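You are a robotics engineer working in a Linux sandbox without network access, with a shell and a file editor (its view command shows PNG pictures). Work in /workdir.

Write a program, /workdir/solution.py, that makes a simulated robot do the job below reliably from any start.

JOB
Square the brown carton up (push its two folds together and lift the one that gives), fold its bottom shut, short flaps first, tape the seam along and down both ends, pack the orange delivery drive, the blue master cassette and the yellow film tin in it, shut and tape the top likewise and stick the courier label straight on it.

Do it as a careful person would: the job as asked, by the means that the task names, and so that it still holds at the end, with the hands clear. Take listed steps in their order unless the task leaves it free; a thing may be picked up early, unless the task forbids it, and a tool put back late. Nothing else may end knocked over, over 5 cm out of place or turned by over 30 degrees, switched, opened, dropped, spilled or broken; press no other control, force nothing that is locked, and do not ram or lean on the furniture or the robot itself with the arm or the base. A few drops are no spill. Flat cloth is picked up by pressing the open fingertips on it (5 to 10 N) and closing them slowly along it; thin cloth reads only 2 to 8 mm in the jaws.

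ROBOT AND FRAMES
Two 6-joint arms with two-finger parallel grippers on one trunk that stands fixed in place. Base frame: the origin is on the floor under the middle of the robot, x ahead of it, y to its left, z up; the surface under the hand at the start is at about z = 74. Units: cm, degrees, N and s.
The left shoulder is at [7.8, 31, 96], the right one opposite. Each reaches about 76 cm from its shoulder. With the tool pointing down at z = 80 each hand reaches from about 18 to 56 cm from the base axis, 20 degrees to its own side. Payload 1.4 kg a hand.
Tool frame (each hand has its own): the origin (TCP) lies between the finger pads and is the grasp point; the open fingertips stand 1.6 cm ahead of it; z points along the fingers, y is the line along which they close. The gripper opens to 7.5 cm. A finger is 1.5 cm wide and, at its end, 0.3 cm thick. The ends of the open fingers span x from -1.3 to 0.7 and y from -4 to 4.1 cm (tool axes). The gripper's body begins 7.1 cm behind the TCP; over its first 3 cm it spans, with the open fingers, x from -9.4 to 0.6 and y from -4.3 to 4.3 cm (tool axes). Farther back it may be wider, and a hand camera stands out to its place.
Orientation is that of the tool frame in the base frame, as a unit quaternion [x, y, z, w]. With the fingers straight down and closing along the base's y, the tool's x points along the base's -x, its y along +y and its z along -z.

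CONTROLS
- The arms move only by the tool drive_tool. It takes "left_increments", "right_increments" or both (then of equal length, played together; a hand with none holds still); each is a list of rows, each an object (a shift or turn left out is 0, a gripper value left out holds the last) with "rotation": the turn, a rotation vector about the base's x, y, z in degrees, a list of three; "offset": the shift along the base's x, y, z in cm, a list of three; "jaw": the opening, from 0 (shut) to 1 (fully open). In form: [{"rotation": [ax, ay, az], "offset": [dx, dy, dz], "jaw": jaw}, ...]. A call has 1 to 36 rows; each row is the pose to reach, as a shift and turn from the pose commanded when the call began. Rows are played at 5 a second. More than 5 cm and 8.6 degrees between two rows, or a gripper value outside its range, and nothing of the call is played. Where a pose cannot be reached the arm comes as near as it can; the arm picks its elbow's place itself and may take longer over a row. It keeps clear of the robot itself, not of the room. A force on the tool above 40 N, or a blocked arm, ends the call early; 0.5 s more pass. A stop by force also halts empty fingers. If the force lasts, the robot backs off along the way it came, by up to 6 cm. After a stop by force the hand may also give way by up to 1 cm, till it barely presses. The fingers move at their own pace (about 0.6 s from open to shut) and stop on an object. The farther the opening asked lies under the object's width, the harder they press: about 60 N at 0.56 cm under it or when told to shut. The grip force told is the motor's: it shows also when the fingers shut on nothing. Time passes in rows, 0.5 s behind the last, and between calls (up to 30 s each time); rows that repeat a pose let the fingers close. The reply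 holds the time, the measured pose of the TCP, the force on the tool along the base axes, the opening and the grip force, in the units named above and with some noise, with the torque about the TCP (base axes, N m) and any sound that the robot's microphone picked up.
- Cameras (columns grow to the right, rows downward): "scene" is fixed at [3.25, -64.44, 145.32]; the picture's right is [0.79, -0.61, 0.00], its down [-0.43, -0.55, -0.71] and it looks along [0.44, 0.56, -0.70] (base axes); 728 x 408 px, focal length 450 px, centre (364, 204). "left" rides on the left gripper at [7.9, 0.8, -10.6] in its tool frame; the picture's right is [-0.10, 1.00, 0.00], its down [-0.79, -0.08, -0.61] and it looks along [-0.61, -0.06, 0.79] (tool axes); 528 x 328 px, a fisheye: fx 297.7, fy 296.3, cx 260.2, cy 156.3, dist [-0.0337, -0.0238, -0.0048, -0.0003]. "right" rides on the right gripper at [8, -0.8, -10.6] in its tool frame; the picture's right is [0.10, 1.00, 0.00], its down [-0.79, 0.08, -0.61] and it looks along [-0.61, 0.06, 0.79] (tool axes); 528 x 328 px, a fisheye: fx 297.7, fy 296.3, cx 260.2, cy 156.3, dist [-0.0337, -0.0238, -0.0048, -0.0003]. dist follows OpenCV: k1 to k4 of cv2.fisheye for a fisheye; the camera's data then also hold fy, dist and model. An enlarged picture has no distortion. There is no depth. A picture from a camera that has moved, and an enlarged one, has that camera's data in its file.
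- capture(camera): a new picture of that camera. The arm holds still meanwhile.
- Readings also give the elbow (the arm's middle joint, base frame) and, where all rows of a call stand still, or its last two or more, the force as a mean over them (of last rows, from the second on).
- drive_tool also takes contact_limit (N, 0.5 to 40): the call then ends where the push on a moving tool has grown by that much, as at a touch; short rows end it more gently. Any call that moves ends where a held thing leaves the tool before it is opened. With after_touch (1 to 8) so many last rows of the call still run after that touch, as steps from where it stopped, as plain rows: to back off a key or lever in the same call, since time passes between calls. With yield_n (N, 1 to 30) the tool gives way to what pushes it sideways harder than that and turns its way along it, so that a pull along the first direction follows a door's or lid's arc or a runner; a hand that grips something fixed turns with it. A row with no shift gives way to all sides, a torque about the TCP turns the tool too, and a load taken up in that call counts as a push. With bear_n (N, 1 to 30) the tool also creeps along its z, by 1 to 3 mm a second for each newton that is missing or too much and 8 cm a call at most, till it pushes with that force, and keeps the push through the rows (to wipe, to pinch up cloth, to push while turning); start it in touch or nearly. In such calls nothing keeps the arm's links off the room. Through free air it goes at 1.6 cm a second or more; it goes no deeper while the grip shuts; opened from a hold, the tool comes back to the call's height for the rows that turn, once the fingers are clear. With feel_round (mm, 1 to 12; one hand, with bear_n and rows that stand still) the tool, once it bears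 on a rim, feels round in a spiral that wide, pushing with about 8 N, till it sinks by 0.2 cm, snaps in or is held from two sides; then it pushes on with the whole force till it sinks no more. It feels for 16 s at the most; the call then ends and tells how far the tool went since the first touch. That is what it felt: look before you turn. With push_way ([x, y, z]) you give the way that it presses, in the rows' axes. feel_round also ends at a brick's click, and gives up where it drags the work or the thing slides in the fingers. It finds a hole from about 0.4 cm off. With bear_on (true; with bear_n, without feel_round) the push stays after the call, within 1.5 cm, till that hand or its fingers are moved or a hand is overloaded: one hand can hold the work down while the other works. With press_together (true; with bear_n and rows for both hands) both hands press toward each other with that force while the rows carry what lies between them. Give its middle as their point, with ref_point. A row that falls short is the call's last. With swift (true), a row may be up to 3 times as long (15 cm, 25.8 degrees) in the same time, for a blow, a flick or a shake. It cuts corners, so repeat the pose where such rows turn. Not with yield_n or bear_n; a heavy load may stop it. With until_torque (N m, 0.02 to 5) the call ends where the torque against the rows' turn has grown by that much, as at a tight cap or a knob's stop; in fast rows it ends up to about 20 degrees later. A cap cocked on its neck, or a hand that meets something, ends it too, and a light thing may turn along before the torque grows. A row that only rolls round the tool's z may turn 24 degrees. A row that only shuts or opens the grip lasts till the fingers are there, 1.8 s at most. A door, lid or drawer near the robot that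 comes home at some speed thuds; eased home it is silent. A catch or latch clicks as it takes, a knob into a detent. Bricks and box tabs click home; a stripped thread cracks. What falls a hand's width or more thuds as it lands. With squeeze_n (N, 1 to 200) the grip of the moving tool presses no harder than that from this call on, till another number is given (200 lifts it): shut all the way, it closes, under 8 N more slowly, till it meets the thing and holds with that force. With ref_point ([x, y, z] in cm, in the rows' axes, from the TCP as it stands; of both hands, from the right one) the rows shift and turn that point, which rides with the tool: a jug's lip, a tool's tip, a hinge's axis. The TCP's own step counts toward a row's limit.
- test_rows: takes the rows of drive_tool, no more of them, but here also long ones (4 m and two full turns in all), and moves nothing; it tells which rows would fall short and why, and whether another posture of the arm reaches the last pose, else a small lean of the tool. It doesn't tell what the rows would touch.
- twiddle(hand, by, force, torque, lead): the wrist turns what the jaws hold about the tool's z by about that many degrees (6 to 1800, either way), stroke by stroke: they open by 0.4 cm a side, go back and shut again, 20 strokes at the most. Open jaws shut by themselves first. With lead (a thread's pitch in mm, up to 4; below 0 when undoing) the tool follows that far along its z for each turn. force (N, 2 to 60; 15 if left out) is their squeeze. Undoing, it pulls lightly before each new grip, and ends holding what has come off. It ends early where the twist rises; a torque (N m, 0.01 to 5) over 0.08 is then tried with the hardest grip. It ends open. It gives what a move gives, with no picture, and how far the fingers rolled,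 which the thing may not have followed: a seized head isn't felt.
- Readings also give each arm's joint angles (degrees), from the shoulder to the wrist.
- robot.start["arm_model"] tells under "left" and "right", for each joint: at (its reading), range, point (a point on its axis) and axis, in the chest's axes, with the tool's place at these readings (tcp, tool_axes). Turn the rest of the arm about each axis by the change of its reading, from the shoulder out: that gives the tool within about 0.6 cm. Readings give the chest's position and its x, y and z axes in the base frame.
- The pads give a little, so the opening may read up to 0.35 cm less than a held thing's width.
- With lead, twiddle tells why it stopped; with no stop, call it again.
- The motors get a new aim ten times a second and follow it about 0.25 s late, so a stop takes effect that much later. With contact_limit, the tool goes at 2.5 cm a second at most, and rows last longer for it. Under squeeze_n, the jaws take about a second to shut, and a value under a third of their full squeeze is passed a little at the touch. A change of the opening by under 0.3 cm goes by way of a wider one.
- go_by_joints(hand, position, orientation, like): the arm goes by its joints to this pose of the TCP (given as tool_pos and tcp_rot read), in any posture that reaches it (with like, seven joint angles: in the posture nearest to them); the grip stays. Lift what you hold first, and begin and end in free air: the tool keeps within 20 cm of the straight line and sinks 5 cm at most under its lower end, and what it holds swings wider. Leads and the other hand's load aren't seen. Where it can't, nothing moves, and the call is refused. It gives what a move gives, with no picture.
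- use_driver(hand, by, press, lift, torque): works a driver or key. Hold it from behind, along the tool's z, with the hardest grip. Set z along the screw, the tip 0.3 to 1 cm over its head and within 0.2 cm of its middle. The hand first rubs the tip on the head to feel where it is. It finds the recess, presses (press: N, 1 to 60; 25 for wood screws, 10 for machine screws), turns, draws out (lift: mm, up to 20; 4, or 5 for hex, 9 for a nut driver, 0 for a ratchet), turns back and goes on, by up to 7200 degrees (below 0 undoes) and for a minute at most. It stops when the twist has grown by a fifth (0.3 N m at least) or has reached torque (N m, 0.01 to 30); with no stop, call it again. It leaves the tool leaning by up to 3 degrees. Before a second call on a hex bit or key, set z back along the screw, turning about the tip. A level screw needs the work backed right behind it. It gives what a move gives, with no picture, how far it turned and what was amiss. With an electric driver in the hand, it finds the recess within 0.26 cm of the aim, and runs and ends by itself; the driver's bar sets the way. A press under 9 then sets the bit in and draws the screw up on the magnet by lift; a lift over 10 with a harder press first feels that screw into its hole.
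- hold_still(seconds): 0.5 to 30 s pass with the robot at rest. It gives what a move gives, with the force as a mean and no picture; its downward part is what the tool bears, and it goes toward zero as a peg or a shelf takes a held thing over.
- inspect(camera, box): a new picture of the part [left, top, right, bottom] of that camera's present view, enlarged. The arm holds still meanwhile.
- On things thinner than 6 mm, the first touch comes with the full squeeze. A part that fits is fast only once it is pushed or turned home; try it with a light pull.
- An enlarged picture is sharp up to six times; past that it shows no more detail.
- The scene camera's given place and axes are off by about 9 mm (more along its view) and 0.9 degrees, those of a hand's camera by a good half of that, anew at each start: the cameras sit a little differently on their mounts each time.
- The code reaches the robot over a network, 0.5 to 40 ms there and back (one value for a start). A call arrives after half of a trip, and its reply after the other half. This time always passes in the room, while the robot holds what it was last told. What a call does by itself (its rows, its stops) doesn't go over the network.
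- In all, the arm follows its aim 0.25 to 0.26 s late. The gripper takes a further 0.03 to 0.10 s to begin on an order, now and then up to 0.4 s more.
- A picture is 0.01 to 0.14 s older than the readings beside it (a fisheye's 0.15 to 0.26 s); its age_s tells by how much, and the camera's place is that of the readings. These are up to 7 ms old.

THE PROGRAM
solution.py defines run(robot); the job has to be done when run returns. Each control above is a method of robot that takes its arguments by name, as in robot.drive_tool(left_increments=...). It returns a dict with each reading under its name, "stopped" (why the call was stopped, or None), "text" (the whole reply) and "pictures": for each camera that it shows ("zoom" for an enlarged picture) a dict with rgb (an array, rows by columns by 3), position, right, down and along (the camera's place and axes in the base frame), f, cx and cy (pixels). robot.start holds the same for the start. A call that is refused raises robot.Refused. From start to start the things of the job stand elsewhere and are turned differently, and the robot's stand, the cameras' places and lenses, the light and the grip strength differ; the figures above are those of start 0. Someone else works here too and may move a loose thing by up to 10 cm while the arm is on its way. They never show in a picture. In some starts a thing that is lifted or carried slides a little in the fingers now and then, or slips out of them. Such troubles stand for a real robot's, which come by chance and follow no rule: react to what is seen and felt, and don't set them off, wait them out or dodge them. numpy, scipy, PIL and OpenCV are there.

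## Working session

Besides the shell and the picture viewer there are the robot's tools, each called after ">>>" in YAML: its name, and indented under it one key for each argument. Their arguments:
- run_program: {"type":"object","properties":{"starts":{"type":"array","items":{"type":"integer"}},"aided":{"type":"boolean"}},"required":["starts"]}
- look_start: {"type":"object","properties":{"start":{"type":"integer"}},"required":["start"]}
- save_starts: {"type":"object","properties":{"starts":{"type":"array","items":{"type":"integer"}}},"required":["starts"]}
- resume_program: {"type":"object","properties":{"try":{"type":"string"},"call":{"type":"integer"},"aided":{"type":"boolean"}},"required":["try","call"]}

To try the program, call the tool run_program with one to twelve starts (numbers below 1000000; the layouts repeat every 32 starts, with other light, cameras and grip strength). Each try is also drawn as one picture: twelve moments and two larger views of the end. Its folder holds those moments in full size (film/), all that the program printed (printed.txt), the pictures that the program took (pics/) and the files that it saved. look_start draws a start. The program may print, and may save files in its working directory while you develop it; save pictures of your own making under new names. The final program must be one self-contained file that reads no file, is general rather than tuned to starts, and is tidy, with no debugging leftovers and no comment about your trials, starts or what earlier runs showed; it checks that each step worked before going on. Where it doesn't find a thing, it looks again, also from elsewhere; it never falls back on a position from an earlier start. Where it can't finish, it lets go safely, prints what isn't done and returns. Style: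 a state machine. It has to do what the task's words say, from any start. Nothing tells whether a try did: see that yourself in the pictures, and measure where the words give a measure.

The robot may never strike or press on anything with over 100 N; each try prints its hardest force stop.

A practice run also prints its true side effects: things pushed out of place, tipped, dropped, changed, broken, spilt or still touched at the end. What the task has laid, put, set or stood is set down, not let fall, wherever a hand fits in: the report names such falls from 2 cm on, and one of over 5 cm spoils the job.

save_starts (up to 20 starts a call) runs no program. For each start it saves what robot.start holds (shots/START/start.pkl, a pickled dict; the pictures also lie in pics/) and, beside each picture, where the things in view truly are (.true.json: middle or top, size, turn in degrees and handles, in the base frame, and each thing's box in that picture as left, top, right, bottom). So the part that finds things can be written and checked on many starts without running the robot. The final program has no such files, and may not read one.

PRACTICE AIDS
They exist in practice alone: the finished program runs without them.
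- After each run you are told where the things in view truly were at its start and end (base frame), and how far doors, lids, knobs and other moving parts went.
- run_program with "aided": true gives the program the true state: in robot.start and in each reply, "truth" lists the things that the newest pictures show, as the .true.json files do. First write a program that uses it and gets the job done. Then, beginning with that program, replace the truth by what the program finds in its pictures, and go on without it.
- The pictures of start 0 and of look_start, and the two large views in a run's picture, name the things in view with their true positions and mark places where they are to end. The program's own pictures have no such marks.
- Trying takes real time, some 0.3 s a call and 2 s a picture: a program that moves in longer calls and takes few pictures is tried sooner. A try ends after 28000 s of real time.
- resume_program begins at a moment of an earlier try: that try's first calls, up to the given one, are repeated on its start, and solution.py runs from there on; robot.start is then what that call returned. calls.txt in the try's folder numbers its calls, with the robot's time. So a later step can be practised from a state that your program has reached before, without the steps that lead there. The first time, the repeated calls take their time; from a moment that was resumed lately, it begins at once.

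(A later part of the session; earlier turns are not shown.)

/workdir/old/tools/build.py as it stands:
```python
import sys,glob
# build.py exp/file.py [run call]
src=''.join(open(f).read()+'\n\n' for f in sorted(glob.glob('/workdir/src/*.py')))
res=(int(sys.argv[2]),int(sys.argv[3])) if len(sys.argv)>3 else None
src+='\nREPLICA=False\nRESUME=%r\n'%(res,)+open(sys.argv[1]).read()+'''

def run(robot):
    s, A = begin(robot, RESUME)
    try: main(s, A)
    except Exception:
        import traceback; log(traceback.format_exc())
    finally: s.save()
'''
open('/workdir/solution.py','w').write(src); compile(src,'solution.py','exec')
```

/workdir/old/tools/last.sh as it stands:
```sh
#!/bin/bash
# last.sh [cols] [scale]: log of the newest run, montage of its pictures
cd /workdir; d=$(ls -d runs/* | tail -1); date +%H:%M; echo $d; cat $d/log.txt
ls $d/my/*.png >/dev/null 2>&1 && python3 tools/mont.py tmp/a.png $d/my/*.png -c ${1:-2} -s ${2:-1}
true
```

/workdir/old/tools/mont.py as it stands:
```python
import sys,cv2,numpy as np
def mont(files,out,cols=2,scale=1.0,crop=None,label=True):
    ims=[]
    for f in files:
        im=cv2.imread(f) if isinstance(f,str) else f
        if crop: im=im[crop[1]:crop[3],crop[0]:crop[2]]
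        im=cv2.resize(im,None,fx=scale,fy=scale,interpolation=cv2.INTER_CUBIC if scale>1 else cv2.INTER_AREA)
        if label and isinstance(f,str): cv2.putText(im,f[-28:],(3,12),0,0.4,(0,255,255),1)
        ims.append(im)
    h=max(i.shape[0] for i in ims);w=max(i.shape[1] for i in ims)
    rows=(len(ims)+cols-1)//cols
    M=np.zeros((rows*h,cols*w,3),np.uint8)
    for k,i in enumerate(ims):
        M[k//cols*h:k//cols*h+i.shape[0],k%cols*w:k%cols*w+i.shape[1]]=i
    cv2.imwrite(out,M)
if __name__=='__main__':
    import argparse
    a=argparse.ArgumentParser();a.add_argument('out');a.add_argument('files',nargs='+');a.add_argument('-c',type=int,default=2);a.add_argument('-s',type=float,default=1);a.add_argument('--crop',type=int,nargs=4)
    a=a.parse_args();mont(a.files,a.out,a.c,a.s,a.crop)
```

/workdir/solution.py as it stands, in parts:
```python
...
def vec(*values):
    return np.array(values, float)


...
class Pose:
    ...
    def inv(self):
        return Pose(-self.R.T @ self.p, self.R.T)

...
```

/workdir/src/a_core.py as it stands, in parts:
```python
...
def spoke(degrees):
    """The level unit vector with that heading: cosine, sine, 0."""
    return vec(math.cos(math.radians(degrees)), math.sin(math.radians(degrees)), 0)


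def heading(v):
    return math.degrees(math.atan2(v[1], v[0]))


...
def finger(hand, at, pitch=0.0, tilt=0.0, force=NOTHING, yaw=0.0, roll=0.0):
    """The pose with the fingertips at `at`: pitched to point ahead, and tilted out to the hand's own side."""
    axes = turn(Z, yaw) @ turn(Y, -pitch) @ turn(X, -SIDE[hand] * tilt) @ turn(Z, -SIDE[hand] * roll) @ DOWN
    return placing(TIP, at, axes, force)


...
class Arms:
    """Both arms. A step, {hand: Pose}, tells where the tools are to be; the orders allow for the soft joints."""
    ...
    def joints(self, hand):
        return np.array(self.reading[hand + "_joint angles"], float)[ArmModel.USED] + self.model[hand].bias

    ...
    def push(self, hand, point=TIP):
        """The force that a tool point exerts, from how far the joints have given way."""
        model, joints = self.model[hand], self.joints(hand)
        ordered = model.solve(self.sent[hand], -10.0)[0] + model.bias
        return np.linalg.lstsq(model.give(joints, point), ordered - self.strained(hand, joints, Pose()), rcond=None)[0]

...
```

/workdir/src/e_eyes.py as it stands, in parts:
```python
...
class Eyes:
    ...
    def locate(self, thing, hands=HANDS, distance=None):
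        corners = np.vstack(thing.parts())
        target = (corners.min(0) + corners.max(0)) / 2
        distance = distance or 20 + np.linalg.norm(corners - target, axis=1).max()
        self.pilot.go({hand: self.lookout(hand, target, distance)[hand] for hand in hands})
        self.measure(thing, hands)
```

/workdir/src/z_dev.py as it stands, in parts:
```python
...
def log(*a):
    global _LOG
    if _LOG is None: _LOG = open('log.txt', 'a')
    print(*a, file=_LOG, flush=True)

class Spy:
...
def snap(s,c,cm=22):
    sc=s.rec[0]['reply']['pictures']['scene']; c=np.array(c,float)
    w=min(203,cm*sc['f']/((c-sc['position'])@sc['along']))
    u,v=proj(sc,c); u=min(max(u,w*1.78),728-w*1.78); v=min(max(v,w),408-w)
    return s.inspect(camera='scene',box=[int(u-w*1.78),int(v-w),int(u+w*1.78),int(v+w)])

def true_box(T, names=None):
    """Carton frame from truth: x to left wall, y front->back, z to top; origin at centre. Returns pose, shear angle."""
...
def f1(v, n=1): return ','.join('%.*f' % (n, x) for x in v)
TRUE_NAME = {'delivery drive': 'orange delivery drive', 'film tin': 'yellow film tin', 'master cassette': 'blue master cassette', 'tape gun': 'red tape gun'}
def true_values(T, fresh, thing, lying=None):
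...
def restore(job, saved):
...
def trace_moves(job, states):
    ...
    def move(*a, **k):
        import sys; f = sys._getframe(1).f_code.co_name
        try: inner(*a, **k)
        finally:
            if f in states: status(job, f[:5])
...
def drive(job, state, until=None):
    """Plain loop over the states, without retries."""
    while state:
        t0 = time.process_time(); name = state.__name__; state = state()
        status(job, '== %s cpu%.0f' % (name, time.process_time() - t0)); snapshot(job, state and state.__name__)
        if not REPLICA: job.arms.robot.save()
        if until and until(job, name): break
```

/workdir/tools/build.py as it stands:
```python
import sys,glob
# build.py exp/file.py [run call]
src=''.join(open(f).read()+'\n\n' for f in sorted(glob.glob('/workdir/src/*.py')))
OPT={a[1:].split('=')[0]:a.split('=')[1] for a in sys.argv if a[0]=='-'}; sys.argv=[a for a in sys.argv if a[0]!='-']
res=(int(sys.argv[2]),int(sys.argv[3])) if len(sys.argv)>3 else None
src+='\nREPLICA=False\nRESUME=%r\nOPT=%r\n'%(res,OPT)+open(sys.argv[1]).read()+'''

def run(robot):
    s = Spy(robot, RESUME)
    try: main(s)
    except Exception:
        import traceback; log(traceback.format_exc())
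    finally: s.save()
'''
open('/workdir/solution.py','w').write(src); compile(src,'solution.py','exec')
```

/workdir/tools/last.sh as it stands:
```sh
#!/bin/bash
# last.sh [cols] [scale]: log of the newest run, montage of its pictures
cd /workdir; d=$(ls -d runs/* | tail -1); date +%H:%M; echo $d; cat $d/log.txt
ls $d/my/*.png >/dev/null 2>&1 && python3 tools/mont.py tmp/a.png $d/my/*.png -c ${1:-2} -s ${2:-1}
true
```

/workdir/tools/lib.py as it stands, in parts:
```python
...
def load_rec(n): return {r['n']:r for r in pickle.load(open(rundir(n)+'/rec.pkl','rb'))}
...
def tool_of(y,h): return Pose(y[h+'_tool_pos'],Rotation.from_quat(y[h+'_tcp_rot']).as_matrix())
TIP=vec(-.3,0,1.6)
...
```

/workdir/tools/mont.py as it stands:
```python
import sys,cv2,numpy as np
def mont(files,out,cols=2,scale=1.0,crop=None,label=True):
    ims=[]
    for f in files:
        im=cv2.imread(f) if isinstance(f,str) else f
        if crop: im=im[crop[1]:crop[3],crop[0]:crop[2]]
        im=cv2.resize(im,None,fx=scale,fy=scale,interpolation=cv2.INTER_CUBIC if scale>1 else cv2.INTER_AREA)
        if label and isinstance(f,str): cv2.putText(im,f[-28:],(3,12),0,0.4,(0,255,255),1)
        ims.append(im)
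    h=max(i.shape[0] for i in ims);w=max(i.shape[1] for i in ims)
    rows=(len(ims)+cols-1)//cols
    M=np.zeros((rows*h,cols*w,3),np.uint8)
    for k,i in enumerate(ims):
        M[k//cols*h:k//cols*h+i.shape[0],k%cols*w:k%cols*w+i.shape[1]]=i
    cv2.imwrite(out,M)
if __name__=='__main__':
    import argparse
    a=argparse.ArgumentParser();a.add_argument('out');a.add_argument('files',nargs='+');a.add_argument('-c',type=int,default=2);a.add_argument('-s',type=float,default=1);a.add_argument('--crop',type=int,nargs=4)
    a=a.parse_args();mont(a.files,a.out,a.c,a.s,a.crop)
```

```bash
cd /workdir && cat > exp/a1.py <<'E'
import json
def aided(s):
    job=Job(s); E=job.eyes
    c=s.rec[0]['reply']['truth']; c=[t for t in c if t['name']=='yellow film tin'][0]['centre']
    def tin(n):
        for cam in ('scene','left','right'):
            for t in json.load(open('/workdir/shots/%s/pics/000_%s.true.json'%(n,cam)))['things']:
                if t['name']=='yellow film tin': return t['centre']
    L=json.load(open('/workdir/tools/layouts.json')); lay=L[min(L,key=lambda n:np.linalg.norm(np.subtract(tin(n),c)))]
    def measure(thing,hands=()):
        for h in hands: s.capture(camera=h)
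        thing.values=true_values(s.T,s.fresh,thing)
    def survey(*a):
        job.gun.values=vec(*lay['gun'])+(3.4,1,0); f=lay['feeder']; job.feeder.values=vec(*(vec(*f[:2],0)-3.3*spoke(f[2]+90))[:2],f[2]+90)
        for t in [job.carton]+job.items: measure(t)
        E.locate(job.gun,['right']); E.front=lay['table'][0]
    sh=s.T.get('yellow t-shirt',{}).get('centre',[lay['table'][0]+26,56.3])
    def bare(p): return np.min([p[...,0]-lay['table'][0],lay['table'][0]+41-p[...,0],np.maximum(sh[1]-10-p[...,1],sh[0]-14-p[...,0])],0)
    E.measure,E.survey,E.bare_table=measure,survey,bare
    return job
def main(s):
    job=aided(s); trace_moves(job,OPT.get('t','').split(','))
    _d=job.drag
    def drag(item,way):
        _d(item,way); t=s.T[TRUE_NAME[item.name]]
        log('  drag',item.name,[f1(w[:2],0) for w in way],'->',f1(t['centre'][:2]),t['yaw'])
    job.drag=drag
    def until(job,name):
        if name=='plan': log('  flat',f1(job.flat_place.p[:2]),'tape',f1(job.tape_place.p[:2]),'%.0f'%heading(job.tape_place.R[:,0]),'pack',f1(job.pack_place.p[:2]),'%.0f'%heading(job.pack_place.R[:,0]))
        if name=='pack':
            B,_=true_box(s.T,s.fresh); log('  ',[f1(B.inv()@s.T[TRUE_NAME[t.name]]['centre'])+' t%.0f'%s.T[TRUE_NAME[t.name]]['tilt'] for t in job.items if t not in job.unpacked])
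        if name in OPT.get('v','').split(','): snap(s,true_box(s.T)[0].p,18)
        return name==OPT.get('u')
    drive(job,getattr(job,OPT.get('s') or restore(job,s.saved)) if s.saved else job.survey,until)
E
python3 tools/build.py exp/a1.py -u=clear
```

```text
(no output)
```

>>> run_program:
  starts: [8]
  aided: true

```text
start 8: the program ran to its end; ended at 42 s after 24 calls; force stops 1, the hardest at 40 N; side effects: none; picture: runs/041_start8/film.png
truly, at the start (base frame, cm): brown carton middle [50.8, -12.1, 74.2], turned -113.0 degrees; orange delivery drive middle [47.9, 9.6, 75.0], turned -103.0 degrees; brown carton inside top [46.9, -10.5, 80.8], turned -113.0 degrees; blue master cassette middle [60.4, 19.3, 74.8], turned 157.0 degrees; yellow film tin middle [70.9, -5.2, 75.0], turned -121.0 degrees; courier label middle [76.5, 15.0, 81.5], turned -113.0 degrees; brown carton back bottom flap middle [38.2, -21.0, 75.0], turned to 0.0 degrees (shut 90.0, open 0.0); brown carton front bottom flap middle [43.3, -9.0, 74.2], turned to 0.0 degrees (shut 90.0, open 0.0); brown carton right bottom flap middle [37.2, -24.3, 74.4], turned to -0.0 degrees (shut 90.0, open 0.0); brown carton left bottom flap middle [45.0, -5.9, 74.8], turned to 0.0 degrees (shut 90.0, open 0.0); brown carton back wall middle [45.7, -24.1, 75.0], turned to 178.0 degrees (shut 90.0, open 0.0); brown carton left wall middle [52.1, -8.9, 74.8], turned to 2.0 degrees (shut 90.0, open 0.0); brown carton back top flap middle [53.2, -27.3, 75.0], turned to 0.0 degrees (shut 90.0, open 0.0); brown carton front top flap middle [58.3, -15.3, 74.2], turned to 0.0 degrees (shut 90.0, open 0.0); brown carton left top flap middle [59.3, -11.9, 74.8], turned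 to 0.0 degrees (shut 90.0, open 0.0); yellow t-shirt middle [62.8, 56.3, 77.2], its own corners (two of the hem, then the upper outer ends) [[60.4, 53.6, 74.1], [61.4, 59.4, 74.1], [59.9, 65.4, 74.1], [67.4, 51.6, 74.1]], the middle of its top edge [64.0, 58.0, 79.8], 20% lying open
truly, at the end (base frame, cm): brown carton middle [50.8, -12.1, 74.2], turned -113.0 degrees; brown carton inside top [46.9, -10.5, 80.8], turned -113.0 degrees; blue master cassette middle [50.9, 26.7, 74.8], turned 164.0 degrees; yellow film tin middle [69.0, -3.5, 75.0], turned -123.0 degrees; courier label middle [76.5, 15.0, 81.5], turned -113.0 degrees; brown carton left top flap middle [59.3, -11.9, 74.8], turned to 0.0 degrees (shut 90.0, open 0.0); brown carton left wall middle [52.1, -8.9, 74.8], turned to 2.0 degrees (shut 90.0, open 0.0); brown carton front top flap middle [58.3, -15.3, 74.2], turned to 0.0 degrees (shut 90.0, open 0.0); label feeder middle [79.5, 13.6, 77.7], turned -113.0 degrees; brown carton left bottom flap middle [45.0, -5.9, 74.8], turned to 0.0 degrees (shut 90.0, open 0.0); brown carton front bottom flap middle [43.3, -9.0, 74.2], turned to 0.0 degrees (shut 90.0, open 0.0); brown carton right top flap middle [51.5, -30.4, 74.4], turned to -0.0 degrees (shut 90.0, open 0.0); brown carton right wall middle [44.4, -27.4, 74.4], turned to 2.0 degrees (shut 90.0, open 0.0); brown carton back top flap middle [53.2, -27.3, 75.0], turned to 0.0 degrees (shut 90.0, open 0.0); red tape gun middle [59.1, -45.0, 76.9], turned -1.0 degrees; brown carton back wall middle [45.7, -24.1, 75.0], turned to 178.0 degrees (shut 90.0, open 0.0)
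truly, parts that move: brown carton back bottom flap turns from 90 (shut) to 0 (open) degrees: 0 at the start, 0 to 0 on the way, 0 at the end; brown carton front bottom flap turns from 90 (shut) to 0 (open) degrees: 0 at the start, 0 to 0 on the way, 0 at the end; brown carton right bottom flap turns from 90 (shut) to 0 (open) degrees: -0 at the start, -0 to -0 on the way, -0 at the end; brown carton left bottom flap turns from 90 (shut) to 0 (open) degrees: 0 at the start, 0 to 0 on the way, 0 at the end; brown carton back wall turns from 90 (shut) to 0 (open) degrees: 178 at the start, 178 to 178 on the way, 178 at the end; brown carton left wall turns from 90 (shut) to 0 (open) degrees: 2 at the start, 2 to 2 on the way, 2 at the end; brown carton back top flap turns from 90 (shut) to 0 (open) degrees: 0 at the start, 0 to 0 on the way, 0 at the end; brown carton front top flap turns from 90 (shut) to 0 (open) degrees: 0 at the start, 0 to 0 on the way, 0 at the end
```

```bash
cd /workdir && tools/last.sh 5 0.6 | cut -c1-150
```

```text
05:52
runs/041_start8
#2 t2 == survey cpu0  box 48.3,-18.1,74.6 y-23 r0 p90 th2
#2 t2 == plan cpu0  box 48.3,-18.1,74.6 y-23 r0 p90 th2
  flat 49.0,-8.0 tape 51.0,-10.0 -43 pack 49.0,1.0 55
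  drag delivery drive ['48,10', '48,36', '48,41'] -> 48.7,39.5 -78.0
  drag master cassette ['60,19', '54,24', '50,27'] -> 50.9,26.7 164.0
  drag film tin ['71,-5', '42,24', '41,37'] -> 69.0,-3.5 -123.0
  #24 stopped: stopped in row 7 (left hand): the force on the tool passed its limit at 40 N (the readings are from after the stop); the commanded pose
Traceback (most recent call last):
  File "solution.py", line 1460, in run
    try: main(s)
         ~~~~^^^
  File "solution.py", line 1455, in main
    drive(job,getattr(job,OPT.get('s') or restore(job,s.saved)) if s.saved else job.survey,until)
    ~~~~~^^^^^^^^^^^^^^^^^^^^^^^^^^^^^^^^^^^^^^^^^^^^^^^^^^^^^^^^^^^^^^^^^^^^^^^^^^^^^^^^^^^^^^^^
  File "solution.py", line 1412, in drive
    t0 = time.process_time(); name = state.__name__; state = state()
                                                             ~~~~~^^
  File "solution.py", line 788, in clear
    self.make_handy(item, needed)
    ~~~~~~~~~~~~~~~^^^^^^^^^^^^^^
  File "solution.py", line 813, in make_handy
    self.drag(item, self.slide_way(item, goal, grid[::2]))
    ~~~~~~~~~^^^^^^^^^^^^^^^^^^^^^^^^^^^^^^^^^^^^^^^^^^^^^
  File "solution.py", line 1446, in drag
    _d(item,way); t=s.T[TRUE_NAME[item.name]]
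    ~~^^^^^^^^^^
  File "solution.py", line 843, in drag
    self.arms.move(*steps[1:], speed=9)
    ~~~~~~~~~~~~~~^^^^^^^^^^^^^^^^^^^^^
  File "solution.py", line 1404, in move
    try: inner(*a, **k)
         ~~~~~^^^^^^^^^
  File "solution.py", line 245, in move
    self.play(chunk, jaws, options)
    ~~~~~~~~~^^^^^^^^^^^^^^^^^^^^^^
  File "solution.py", line 261, in play
    raise Trouble(self.reading["stopped"] or "a pose was out of reach")
<run_path>.Trouble: stopped in row 7 (left hand): the force on the tool passed its limit at 40 N (the readings are from after the stop); the commanded
```

```bash
cd /workdir && cat > tmp/q.py <<'E'
exec(open('/workdir/tools/lib.py').read())
rec=load_rec(41)
for k in range(15,25):
    y=rec[k]['reply']
    if 'left_tool_pos' in y: print(k,f1(tool_of(y,'left')@TIP),y['left_joint angles'],y['left_force'],len(rec[k]['args']['left_increments']))
print(rec[24]['reply']['stopped'])
E
python3 tmp/q.py; ls runs/041_start8/film; python3 tools/mont.py tmp/a.png $(ls runs/041_start8/film/* | tail -5 | head -4) -c 2 -s 0.8
```

```text
15 62.4,-0.2,84.0 [28.2, 65.7, 0.0, 38.5, 37.4, 90.1, 0.2] [-8.1, 4.0, -0.5] 8
17 70.8,-5.1,79.4 [24.4, 79.0, 0.0, 46.8, -7.6, 86.4, 87.5] [-7.1, 2.4, 1.0] 12
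18 40.9,36.9,79.9 [-19.5, 13.4, 0.0, 137.3, 5.1, 86.6, 82.2] [4.0, 1.2, -2.0] 35
19 37.6,36.3,83.1 [-11.4, 10.6, 0.0, 124.6, 27.1, 89.8, 0.0] [-3.2, -0.5, -0.9] 12
21 60.2,1.2,84.1 [28.1, 55.6, 0.0, 57.7, 28.2, 90.4, 0.3] [-7.5, 3.5, 0.1] 10
23 69.0,-3.6,79.5 [31.0, 72.3, 0.0, 53.9, -7.3, 92.6, -43.3] [-0.9, 0.8, 1.2] 7
24 66.7,-1.0,76.4 [30.2, 68.5, 0.0, 66.4, -12.2, 92.9, -43.5] [0.9, -0.8, -0.5] 34
stopped in row 7 (left hand): the force on the tool passed its limit at 40 N (the readings are from after the stop); the commanded pose is now the measured one
00_0s.png
01_6s.png
02_6s.png
03_11s.png
04_18s.png
05_18s.png
06_25s.png
07_25s.png
08_32s.png
09_38s.png
10_38s.png
11_42s.png
```

View /workdir/tmp/a.png

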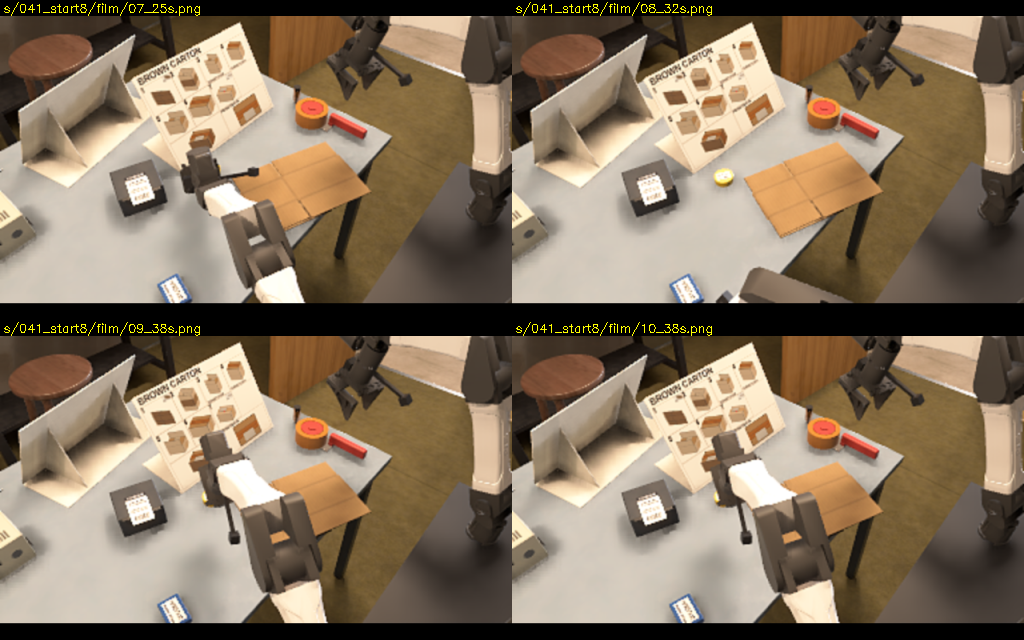

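```bash
cd /workdir && cat > exp/x.py <<'E'
def main(s):
    A=Arms(s)
    def st(t): log('#%d'%s.n,t,f1(A.tip('left')),'F',f1(A.push('left')),A.reading['left_force'],'q',f1(A.joints('left'),0),'tin',s.T['yellow film tin']['centre'],'yellow film tin' in s.fresh)
    for pitch,roll,f in ((55,90,4),(52,90,8)):
        c=np.array(s.T['yellow film tin']['centre'])+1.2*Z; e=spoke(150)
        at=lambda d,z=0,F=NOTHING:{'left':finger('left',c+d*e+z*Z,pitch,0,F,-30,roll)}
        A.move(at(-1,3)); A.move(at(-1),speed=5); st('on'); A.move(at(-1,0,-f*Z),speed=4); st('press'); snap(s,c,7)
        for d in (0,1,2):
            A.move(at(d,0,-f*Z+0.4*f*e),speed=3); st('d%d'%d)
        A.move(at(2),at(2,3),speed=5)
E
python3 tools/build.py exp/x.py 41 17
```

```text
(no output)
```

>>> resume_program:
  try: "041_start8"
  call: 17
  aided: true

```text
start 8: the program ran to its end; ended at 28 s after 1 calls; force stops 0; side effects: none; picture: runs/042_start8/film.png
truly, at the start (base frame, cm): brown carton middle [50.8, -12.1, 74.2], turned -113.0 degrees; orange delivery drive middle [47.9, 9.6, 75.0], turned -103.0 degrees; brown carton inside top [46.9, -10.5, 80.8], turned -113.0 degrees; blue master cassette middle [60.4, 19.3, 74.8], turned 157.0 degrees; yellow film tin middle [70.9, -5.2, 75.0], turned -121.0 degrees; courier label middle [76.5, 15.0, 81.5], turned -113.0 degrees; brown carton back bottom flap middle [38.2, -21.0, 75.0], turned to 0.0 degrees (shut 90.0, open 0.0); brown carton front bottom flap middle [43.3, -9.0, 74.2], turned to 0.0 degrees (shut 90.0, open 0.0); brown carton right bottom flap middle [37.2, -24.3, 74.4], turned to -0.0 degrees (shut 90.0, open 0.0); brown carton left bottom flap middle [45.0, -5.9, 74.8], turned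 to 0.0 degrees (shut 90.0, open 0.0); brown carton back wall middle [45.7, -24.1, 75.0], turned to 178.0 degrees (shut 90.0, open 0.0); brown carton left wall middle [52.1, -8.9, 74.8], turned to 2.0 degrees (shut 90.0, open 0.0); brown carton back top flap middle [53.2, -27.3, 75.0], turned to 0.0 degrees (shut 90.0, open 0.0); brown carton front top flap middle [58.3, -15.3, 74.2], turned to 0.0 degrees (shut 90.0, open 0.0); brown carton left top flap middle [59.3, -11.9, 74.8], turned to 0.0 degrees (shut 90.0, open 0.0); yellow t-shirt middle [62.8, 56.3, 77.2], its own corners (two of the hem, then the upper outer ends) [[60.4, 53.6, 74.1], [61.4, 59.4, 74.1], [59.9, 65.4, 74.1], [67.4, 51.6, 74.1]], the middle of its top edge [64.0, 58.0, 79.8], 20% lying open
truly, at the end (base frame, cm): brown carton middle [50.8, -12.1, 74.2], turned -113.0 degrees; orange delivery drive middle [48.7, 39.5, 75.0], turned -78.0 degrees; brown carton inside top [46.9, -10.5, 80.8], turned -113.0 degrees; blue master cassette middle [50.9, 26.7, 74.8], turned 164.0 degrees; yellow film tin middle [70.9, -5.2, 75.0], turned -121.0 degrees; courier label middle [76.5, 15.0, 81.5], turned -113.0 degrees; brown carton left top flap middle [59.3, -11.9, 74.8], turned to 0.0 degrees (shut 90.0, open 0.0); brown carton front top flap middle [58.3, -15.3, 74.2], turned to 0.0 degrees (shut 90.0, open 0.0); brown carton left wall middle [52.1, -8.9, 74.8], turned to 2.0 degrees (shut 90.0, open 0.0); label feeder middle [79.5, 13.6, 77.7], turned -113.0 degrees; carton leaflet middle [86.5, -20.6, 87.3], turned -91.0 degrees; brown carton right top flap middle [51.5, -30.4, 74.4], turned to -0.0 degrees (shut 90.0, open 0.0); brown carton right wall middle [44.4, -27.4, 74.4], turned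 to 2.0 degrees (shut 90.0, open 0.0); brown carton left bottom flap middle [45.0, -5.9, 74.8], turned to 0.0 degrees (shut 90.0, open 0.0); brown carton back top flap middle [53.2, -27.3, 75.0], turned to 0.0 degrees (shut 90.0, open 0.0); red tape gun middle [59.1, -45.0, 76.9], turned -1.0 degrees
truly, parts that move: brown carton back bottom flap turns from 90 (shut) to 0 (open) degrees: 0 at the start, 0 to 0 on the way, 0 at the end; brown carton front bottom flap turns from 90 (shut) to 0 (open) degrees: 0 at the start, 0 to 0 on the way, 0 at the end; brown carton right bottom flap turns from 90 (shut) to 0 (open) degrees: -0 at the start, -0 to -0 on the way, -0 at the end; brown carton left bottom flap turns from 90 (shut) to 0 (open) degrees: 0 at the start, 0 to 0 on the way, 0 at the end; brown carton back wall turns from 90 (shut) to 0 (open) degrees: 178 at the start, 178 to 178 on the way, 178 at the end; brown carton left wall turns from 90 (shut) to 0 (open) degrees: 2 at the start, 2 to 2 on the way, 2 at the end; brown carton back top flap turns from 90 (shut) to 0 (open) degrees: 0 at the start, 0 to 0 on the way, 0 at the end; brown carton front top flap turns from 90 (shut) to 0 (open) degrees: 0 at the start, 0 to 0 on the way, 0 at the end
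```

```bash
cd /workdir && tools/last.sh 2 0.7 | cut -c1-150
```

```text
05:54
runs/042_start8
  #18 left hand out of reach, approached as far as the arm can: row 13 (row 13: joint 6 at its end (1 is at the shoulder); short by 0.1 cm and 5.0 deg
Traceback (most recent call last):
  File "solution.py", line 1436, in run
    try: main(s)
         ~~~~^^^
  File "solution.py", line 1428, in main
    A.move(at(-1,3)); A.move(at(-1),speed=5); st('on'); A.move(at(-1,0,-f*Z),speed=4); st('press'); snap(s,c,7)
    ~~~~~~^^^^^^^^^^
  File "solution.py", line 245, in move
    self.play(chunk, jaws, options)
    ~~~~~~~~~^^^^^^^^^^^^^^^^^^^^^^
  File "solution.py", line 261, in play
    raise Trouble(self.reading["stopped"] or "a pose was out of reach")
<run_path>.Trouble: a pose was out of reach
```

View /workdir/tmp/a.png

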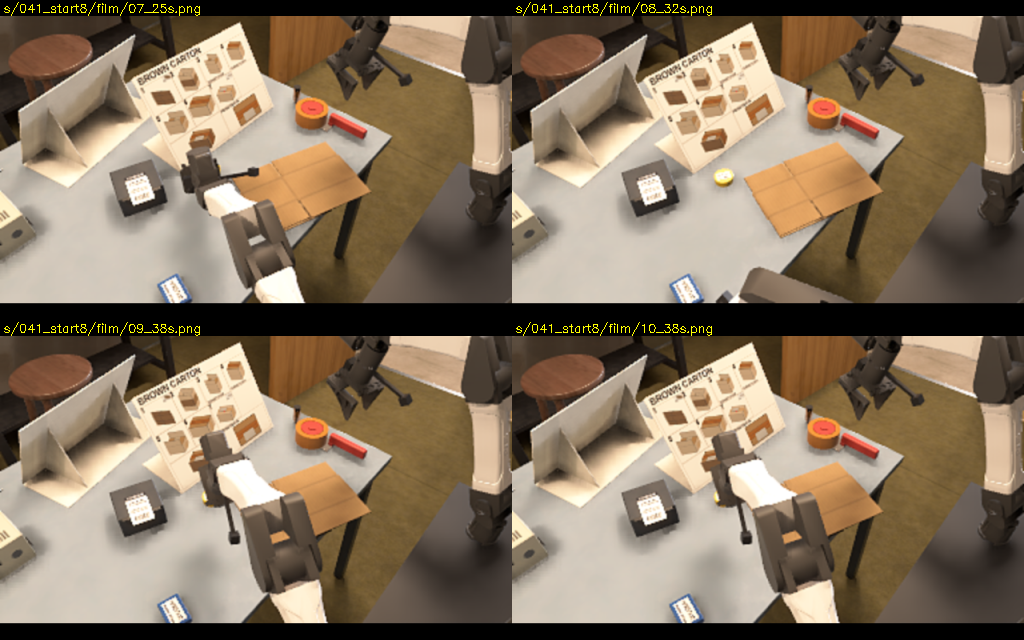

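```bash
cd /workdir && ls -la . src exp tools && wc -l src/* && cat src/a_core.py
```

```text
.:
total 132
drwxr-xr-x 11 agent agent  4096 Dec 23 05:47 .
drwxr-xr-x 22 root  root   4096 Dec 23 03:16 ..
drwxr-xr-x  2 agent agent  4096 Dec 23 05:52 exp
drwxr-xr-x  5 agent agent  4096 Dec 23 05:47 old
drwxr-xr-x  2 agent agent  4096 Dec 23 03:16 pics
drwxr-xr-x 49 agent agent  4096 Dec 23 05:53 runs
drwxr-xr-x 14 agent agent  4096 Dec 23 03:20 shots
-rw-r--r--  1 agent agent 74139 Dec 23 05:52 solution.py
drwxr-xr-x  2 agent agent  4096 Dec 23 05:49 src
drwxr-xr-x  3 agent agent  4096 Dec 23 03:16 start0
drwxr-xr-x  2 agent agent  4096 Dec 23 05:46 tmp
drwxr-xr-x  2 agent agent  4096 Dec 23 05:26 tools

exp:
total 24
drwxr-xr-x  2 agent agent 4096 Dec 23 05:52 .
drwxr-xr-x 11 agent agent 4096 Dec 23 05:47 ..
-rw-r--r--  1 agent agent 2100 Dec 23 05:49 a1.py
-rw-r--r--  1 agent agent 1612 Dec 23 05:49 r1.py
-rw-r--r--  1 agent agent  276 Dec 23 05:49 r2.py
-rw-r--r--  1 agent agent  668 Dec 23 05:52 x.py

src:
total 96
drwxr-xr-x  2 agent agent  4096 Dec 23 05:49 .
drwxr-xr-x 11 agent agent  4096 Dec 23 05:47 ..
-rw-r--r--  1 agent agent 11828 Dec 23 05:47 a_core.py
-rw-r--r--  1 agent agent  4746 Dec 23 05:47 b_things.py
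-rw-r--r--  1 agent agent  7709 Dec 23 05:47 c_pilot.py
-rw-r--r--  1 agent agent  9732 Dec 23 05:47 d_camera.py
-rw-r--r--  1 agent agent  1181 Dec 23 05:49 e_eyes.py
-rw-r--r--  1 agent agent 28758 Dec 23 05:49 f_job.py
-rw-r--r--  1 agent agent  9305 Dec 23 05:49 z_dev.py

tools:
total 56
drwxr-xr-x  2 agent agent  4096 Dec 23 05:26 .
drwxr-xr-x 11 agent agent  4096 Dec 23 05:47 ..
-rw-r--r--  1 agent agent   645 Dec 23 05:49 build.py
-rwxr-xr-x  1 agent agent   269 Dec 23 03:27 last.sh
-rw-r--r--  1 agent agent  2385 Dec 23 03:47 layouts.json
-rw-r--r--  1 agent agent  5091 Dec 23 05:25 lib.py
-rw-r--r--  1 agent agent  1032 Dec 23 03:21 mont.py
-rw-r--r--  1 agent agent  1770 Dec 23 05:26 plan.py
-rw-r--r--  1 agent agent 13930 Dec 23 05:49 replica.py
-rw-r--r--  1 agent agent  1314 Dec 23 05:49 rrun.py
  261 src/a_core.py
  109 src/b_things.py
  137 src/c_pilot.py
  169 src/d_camera.py
   24 src/e_eyes.py
  545 src/f_job.py
  158 src/z_dev.py
 1403 total
import itertools
import math

import cv2
import numpy as np
from scipy.spatial import ConvexHull
from scipy.spatial.transform import Rotation

# ---------------------------------------------------------------- geometry

X, Y, Z = np.eye(3)
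NOTHING = np.zeros(3)
DOWN = np.diag([-1.0, 1.0, -1.0])
TIP = np.array([-0.3, 0.0, 1.6])  # the end of the shut fingers, in the tool frame
SIDE = {"left": 1, "right": -1}
HANDS = tuple(SIDE)
OTHER = {"left": "right", "right": "left"}
TABLE = 74.0
OPENING = 7.5


class Trouble(Exception):
    """A step did not do what it was meant to do."""


def vec(*values):
    return np.array(values, float)


def unit(v):
    return np.asarray(v, float) / np.linalg.norm(v)


def spoke(degrees):
    """The level unit vector with that heading: cosine, sine, 0."""
    return vec(math.cos(math.radians(degrees)), math.sin(math.radians(degrees)), 0)


def heading(v):
    return math.degrees(math.atan2(v[1], v[0]))


def wrap(degrees, period=360.0):
    return (degrees + period / 2) % period - period / 2


def from_rotvec(degrees):
    return cv2.Rodrigues(np.radians(np.asarray(degrees, float)))[0]


def to_rotvec(matrix):
    return Rotation.from_matrix(matrix).as_rotvec(degrees=True)


def turn(axis, degrees):
    return from_rotvec(axis * degrees)


class Pose:
    """A rigid frame: origin p and axes R (as columns). As a tool's pose it may carry a force that a tool point exerts."""

    def __init__(self, p=NOTHING, R=np.eye(3), force=NOTHING, point=NOTHING):
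        self.p, self.R, self.force, self.point = np.array(p, float), np.array(R, float), np.array(force, float), point

    def __matmul__(self, other):
        if isinstance(other, Pose):
            return Pose(self.p + self.R @ other.p, self.R @ other.R, self.R @ other.force, other.point)
        return np.asarray(other, float) @ self.R.T + self.p

    def inv(self):
        return Pose(-self.R.T @ self.p, self.R.T)

    def shifted(self, offset):
        return Pose(self.p + offset, self.R)

    def toward(self, other, share):
        spin = from_rotvec(share * to_rotvec(other.R @ self.R.T))
        return Pose(self.p + share * (other.p - self.p), spin @ self.R, self.force + share * (other.force - self.force),
                    other.point if other.force.any() else self.point)

    def gap(self, other):
        """Distance and angle to another pose."""
        return vec(np.linalg.norm(other.p - self.p), np.linalg.norm(to_rotvec(other.R @ self.R.T)))


def placing(point, at, axes, force=NOTHING):
    """The pose with these axes whose own `point` lies at `at` and exerts `force` there."""
    return Pose(np.asarray(at, float) - axes @ point, axes, force, point)


def level(x, y, yaw, height=0.0):
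    """A frame on the table, or that high over it."""
    return Pose((x, y, TABLE + height), turn(Z, yaw))


def finger(hand, at, pitch=0.0, tilt=0.0, force=NOTHING, yaw=0.0, roll=0.0):
    """The pose with the fingertips at `at`: pitched to point ahead, and tilted out to the hand's own side."""
    axes = turn(Z, yaw) @ turn(Y, -pitch) @ turn(X, -SIDE[hand] * tilt) @ turn(Z, -SIDE[hand] * roll) @ DOWN
    return placing(TIP, at, axes, force)


# ---------------------------------------------------------------- arms

class ArmModel:
    """Kinematics of one arm in the base frame."""

    USED = [0, 1, 3, 4, 5, 6]
    STIFFNESS = np.radians([8000.0, 8000.0, 8000.0, 1000.0, 1000.0, 1000.0])  # N cm per degree
    SHOULDER, UPPER, FORE, CUFF, WRIST = (2.0, 0.0, 4.09), 26.4, (24.5, 6.0), 7.4, (-4.39, 0.0, -16.62)

    def __init__(self, model, chest):
        self.at = np.array(model["at"], float)[self.USED]
        self.low, self.high = np.array(model["range"], float)[self.USED].T
        self.high[3] -= 6.0  # the wrist meets the forearm before its stop
        self.points = chest @ np.array(model["point"], float)[self.USED]
        self.axes = np.array([chest.R @ unit(model["axis"][k]) for k in self.USED])
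        axes = Rotation.from_matrix(np.array(model["tool_axes"]).T).as_matrix()
        self.tool = chest @ Pose(model["tcp"], axes)
        self.bias = np.zeros(6)  # true joint angles less their readings

    def chain(self, joints):
        """Tool pose, and each joint's point and axis."""
        R, p = np.eye(3), np.zeros(3)
        points, axes = np.empty((6, 3)), np.empty((6, 3))
        for k, angle in enumerate(np.radians(joints - self.at)):
            points[k], axes[k] = R @ self.points[k] + p, R @ self.axes[k]
            R = R @ cv2.Rodrigues(self.axes[k] * angle)[0]
            p = points[k] - R @ self.points[k]
        return Pose(p, R) @ self.tool, points, axes

    def posture(self, goal):
        """Joint angles for a pose in closed form, whatever the joints' ranges."""
        wrist, base = goal @ self.WRIST, self.points[0]
        swing = heading(wrist - base)
        plane = turn(Z, swing)
        x, _, z = (plane.T @ goal.R).T
        pitch = heading((z[0], -z[2]))
        level = turn(Y, pitch) @ -Z
        roll = heading((level @ x, np.cross(level, x) @ z))
        out, _, up = plane.T @ (wrist - base) - self.SHOULDER - self.CUFF * turn(Y, pitch) @ X
        upper, fore = self.UPPER, math.hypot(*self.FORE)
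        bend = math.acos(np.clip((out ** 2 + up ** 2 - upper ** 2 - fore ** 2) / (2 * upper * fore), -1, 0.995))
        lift = heading((up, out)) - heading((upper + fore * math.cos(bend), fore * math.sin(bend)))
        elbow = math.degrees(bend) + heading(self.FORE)
        side, lean = np.sign(self.axes[0, 2]), math.degrees(math.asin(np.clip(z[1], -1, 1)))
        return vec(side * swing, lift, elbow, pitch - lift - elbow + 90, 90 - side * lean, side * roll)

    def solve(self, goal, margin=3.0):
        """Joint angles for a pose, place before turn, and the degrees (1 mm as one) that they miss it by."""
        low, high = self.low + self.bias + margin, self.high + self.bias - margin
        joints = np.clip(self.posture(goal), low, high)
        for _ in range(30):
            pose, points, axes = self.chain(joints)
            spin = cv2.Rodrigues(goal.R @ pose.R.T)[0].ravel()
            error = np.concatenate([goal.p - pose.p, 3.0 * spin])
            J = np.vstack([np.cross(axes, pose.p - points).T, 3.0 * axes.T])
            push = J.T @ error
            for _ in range(2):
                step = np.degrees(np.linalg.solve(J.T @ J + (0.05 + error @ error) * np.eye(6), push))
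                held = ((joints <= low) & (step < 0)) | ((joints >= high) & (step > 0))
                if not held.any():
                    break
                J[:, held], push[held] = 0.0, 0.0
            if np.abs(step).max() < 0.02:
                break
            joints = np.clip(joints + step * min(1.0, 25.0 / np.abs(step).max()), low, high)
        return joints, 10 * np.linalg.norm(error[:3]) + math.degrees(np.linalg.norm(spin))

    def room(self, joints):
        """Degrees left to the nearest joint limit."""
        return min((joints - self.bias - self.low).min(), (self.high + self.bias - joints).min())

    def give(self, joints, point):
        """How far each joint gives way, in degrees for each newton on a tool point."""
        pose, points, axes = self.chain(joints)
        return np.cross(axes, pose @ point - points) / self.STIFFNESS[:, None]


class Arms:
    """Both arms. A step, {hand: Pose}, tells where the tools are to be; the orders allow for the soft joints."""

    def __init__(self, robot):
        self.robot, self.reading = robot, robot.start
        chest = Pose(robot.start["chest position"], np.array(robot.start["chest axes"]).T)
        self.model = {hand: ArmModel(robot.start["arm_model"][hand], chest) for hand in HANDS}
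        self.load = {hand: (0.0, NOTHING) for hand in HANDS}  # weight carried, and where in the tool
        self.aim, self.sent, self.heard = {}, {}, []
        for hand in HANDS:
            self.take_as_read(hand)

    def take_as_read(self, hand):
        axes = Rotation.from_quat(self.reading[hand + "_tcp_rot"]).as_matrix()
        self.aim[hand], self.sent[hand] = self.pose(hand), Pose(self.reading[hand + "_tool_pos"], axes)

    def joints(self, hand):
        return np.array(self.reading[hand + "_joint angles"], float)[ArmModel.USED] + self.model[hand].bias

    def pose(self, hand):
        return self.model[hand].chain(self.joints(hand))[0]

    def tip(self, hand):
        return self.pose(hand) @ TIP

    def width(self, hand):
        return self.reading[hand + "_width"]

    def strained(self, hand, joints, pose):
        """The joint angles to order so that the arm rests at `joints` with its load and the pose's force."""
        model, (weight, centre) = self.model[hand], self.load[hand]
        pushes = ((pose.force, pose.point), (weight * Z, centre))
        return joints + sum(model.give(joints, point) @ force for force, point in pushes if force.any())

    def order(self, hand, pose):
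        model = self.model[hand]
        joints = self.strained(hand, model.solve(pose, 4.0)[0], pose)
        if model.room(joints) < 3.0:
            joints = model.solve(model.chain(joints)[0])[0]
        return model.chain(joints - model.bias)[0]

    def push(self, hand, point=TIP):
        """The force that a tool point exerts, from how far the joints have given way."""
        model, joints = self.model[hand], self.joints(hand)
        ordered = model.solve(self.sent[hand], -10.0)[0] + model.bias
        return np.linalg.lstsq(model.give(joints, point), ordered - self.strained(hand, joints, Pose()), rcond=None)[0]

    def move(self, *steps, speed=15.0, spin=38.0, jaws=None, dwell=0, **options):
        """Go straight through the steps at cm/s and degrees/s; `jaws` gives openings in cm."""
        jaws = jaws or {}
        path = [{hand: self.aim[hand] for hand in HANDS if any(hand in step for step in (jaws, *steps))}]
        clock = [0.0]
        for step in steps or [{}]:
            pairs = [(path[-1][hand], pose) for hand, pose in step.items()]
            times = [max(*a.gap(b) / (speed, spin), np.linalg.norm(a.force - b.force) / (3 * speed)) for a, b in pairs]
            clock.append(clock[-1] + max(times + [1e-3]))
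            path.append({**path[-1], **step})
        rows = [{hand: self.sent[hand] for hand in path[0]}]
        for moment in np.linspace(0, clock[-1], math.ceil(5 * clock[-1]) + 1)[1:]:
            leg, share = divmod(np.interp(moment, clock, np.arange(len(clock))) - 1e-9, 1)
            before, after, last = path[int(leg)], path[int(leg) + 1], rows[-1]
            row = {hand: self.order(hand, before[hand].toward(after[hand], share)) for hand in last}
            parts = int(np.max([last[hand].gap(row[hand]) / (4.9, 8.4) for hand in last])) + 1
            rows += [{hand: last[hand].toward(row[hand], (k + 1) / parts) for hand in last} for k in range(parts)]
        rows = rows[1:] + rows[-1:] * dwell
        for chunk in np.array_split(rows, math.ceil(len(rows) / 36)):
            self.play(chunk, jaws, options)
        self.aim.update(path[-1])

    def play(self, rows, jaws, options):
        call = {}
        for hand in rows[0]:
            begin = self.sent[hand]
            jaw = {"jaw": float(jaws[hand] / OPENING)} if hand in jaws else {}
            call[hand + "_increments"] = [{"offset": (row[hand].p - begin.p).tolist(),
                                           "rotation": to_rotvec(row[hand].R @ begin.R.T).tolist(), **jaw} for row in rows]
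        self.reading = self.robot.drive_tool(**call, **options)
        self.heard.append(str(self.reading.get("heard", "")))
        self.sent.update(rows[-1])
        if self.reading["stopped"] or "out of reach" in self.reading["text"]:
            for hand in rows[0]:
                self.take_as_read(hand)
            raise Trouble(self.reading["stopped"] or "a pose was out of reach")
```

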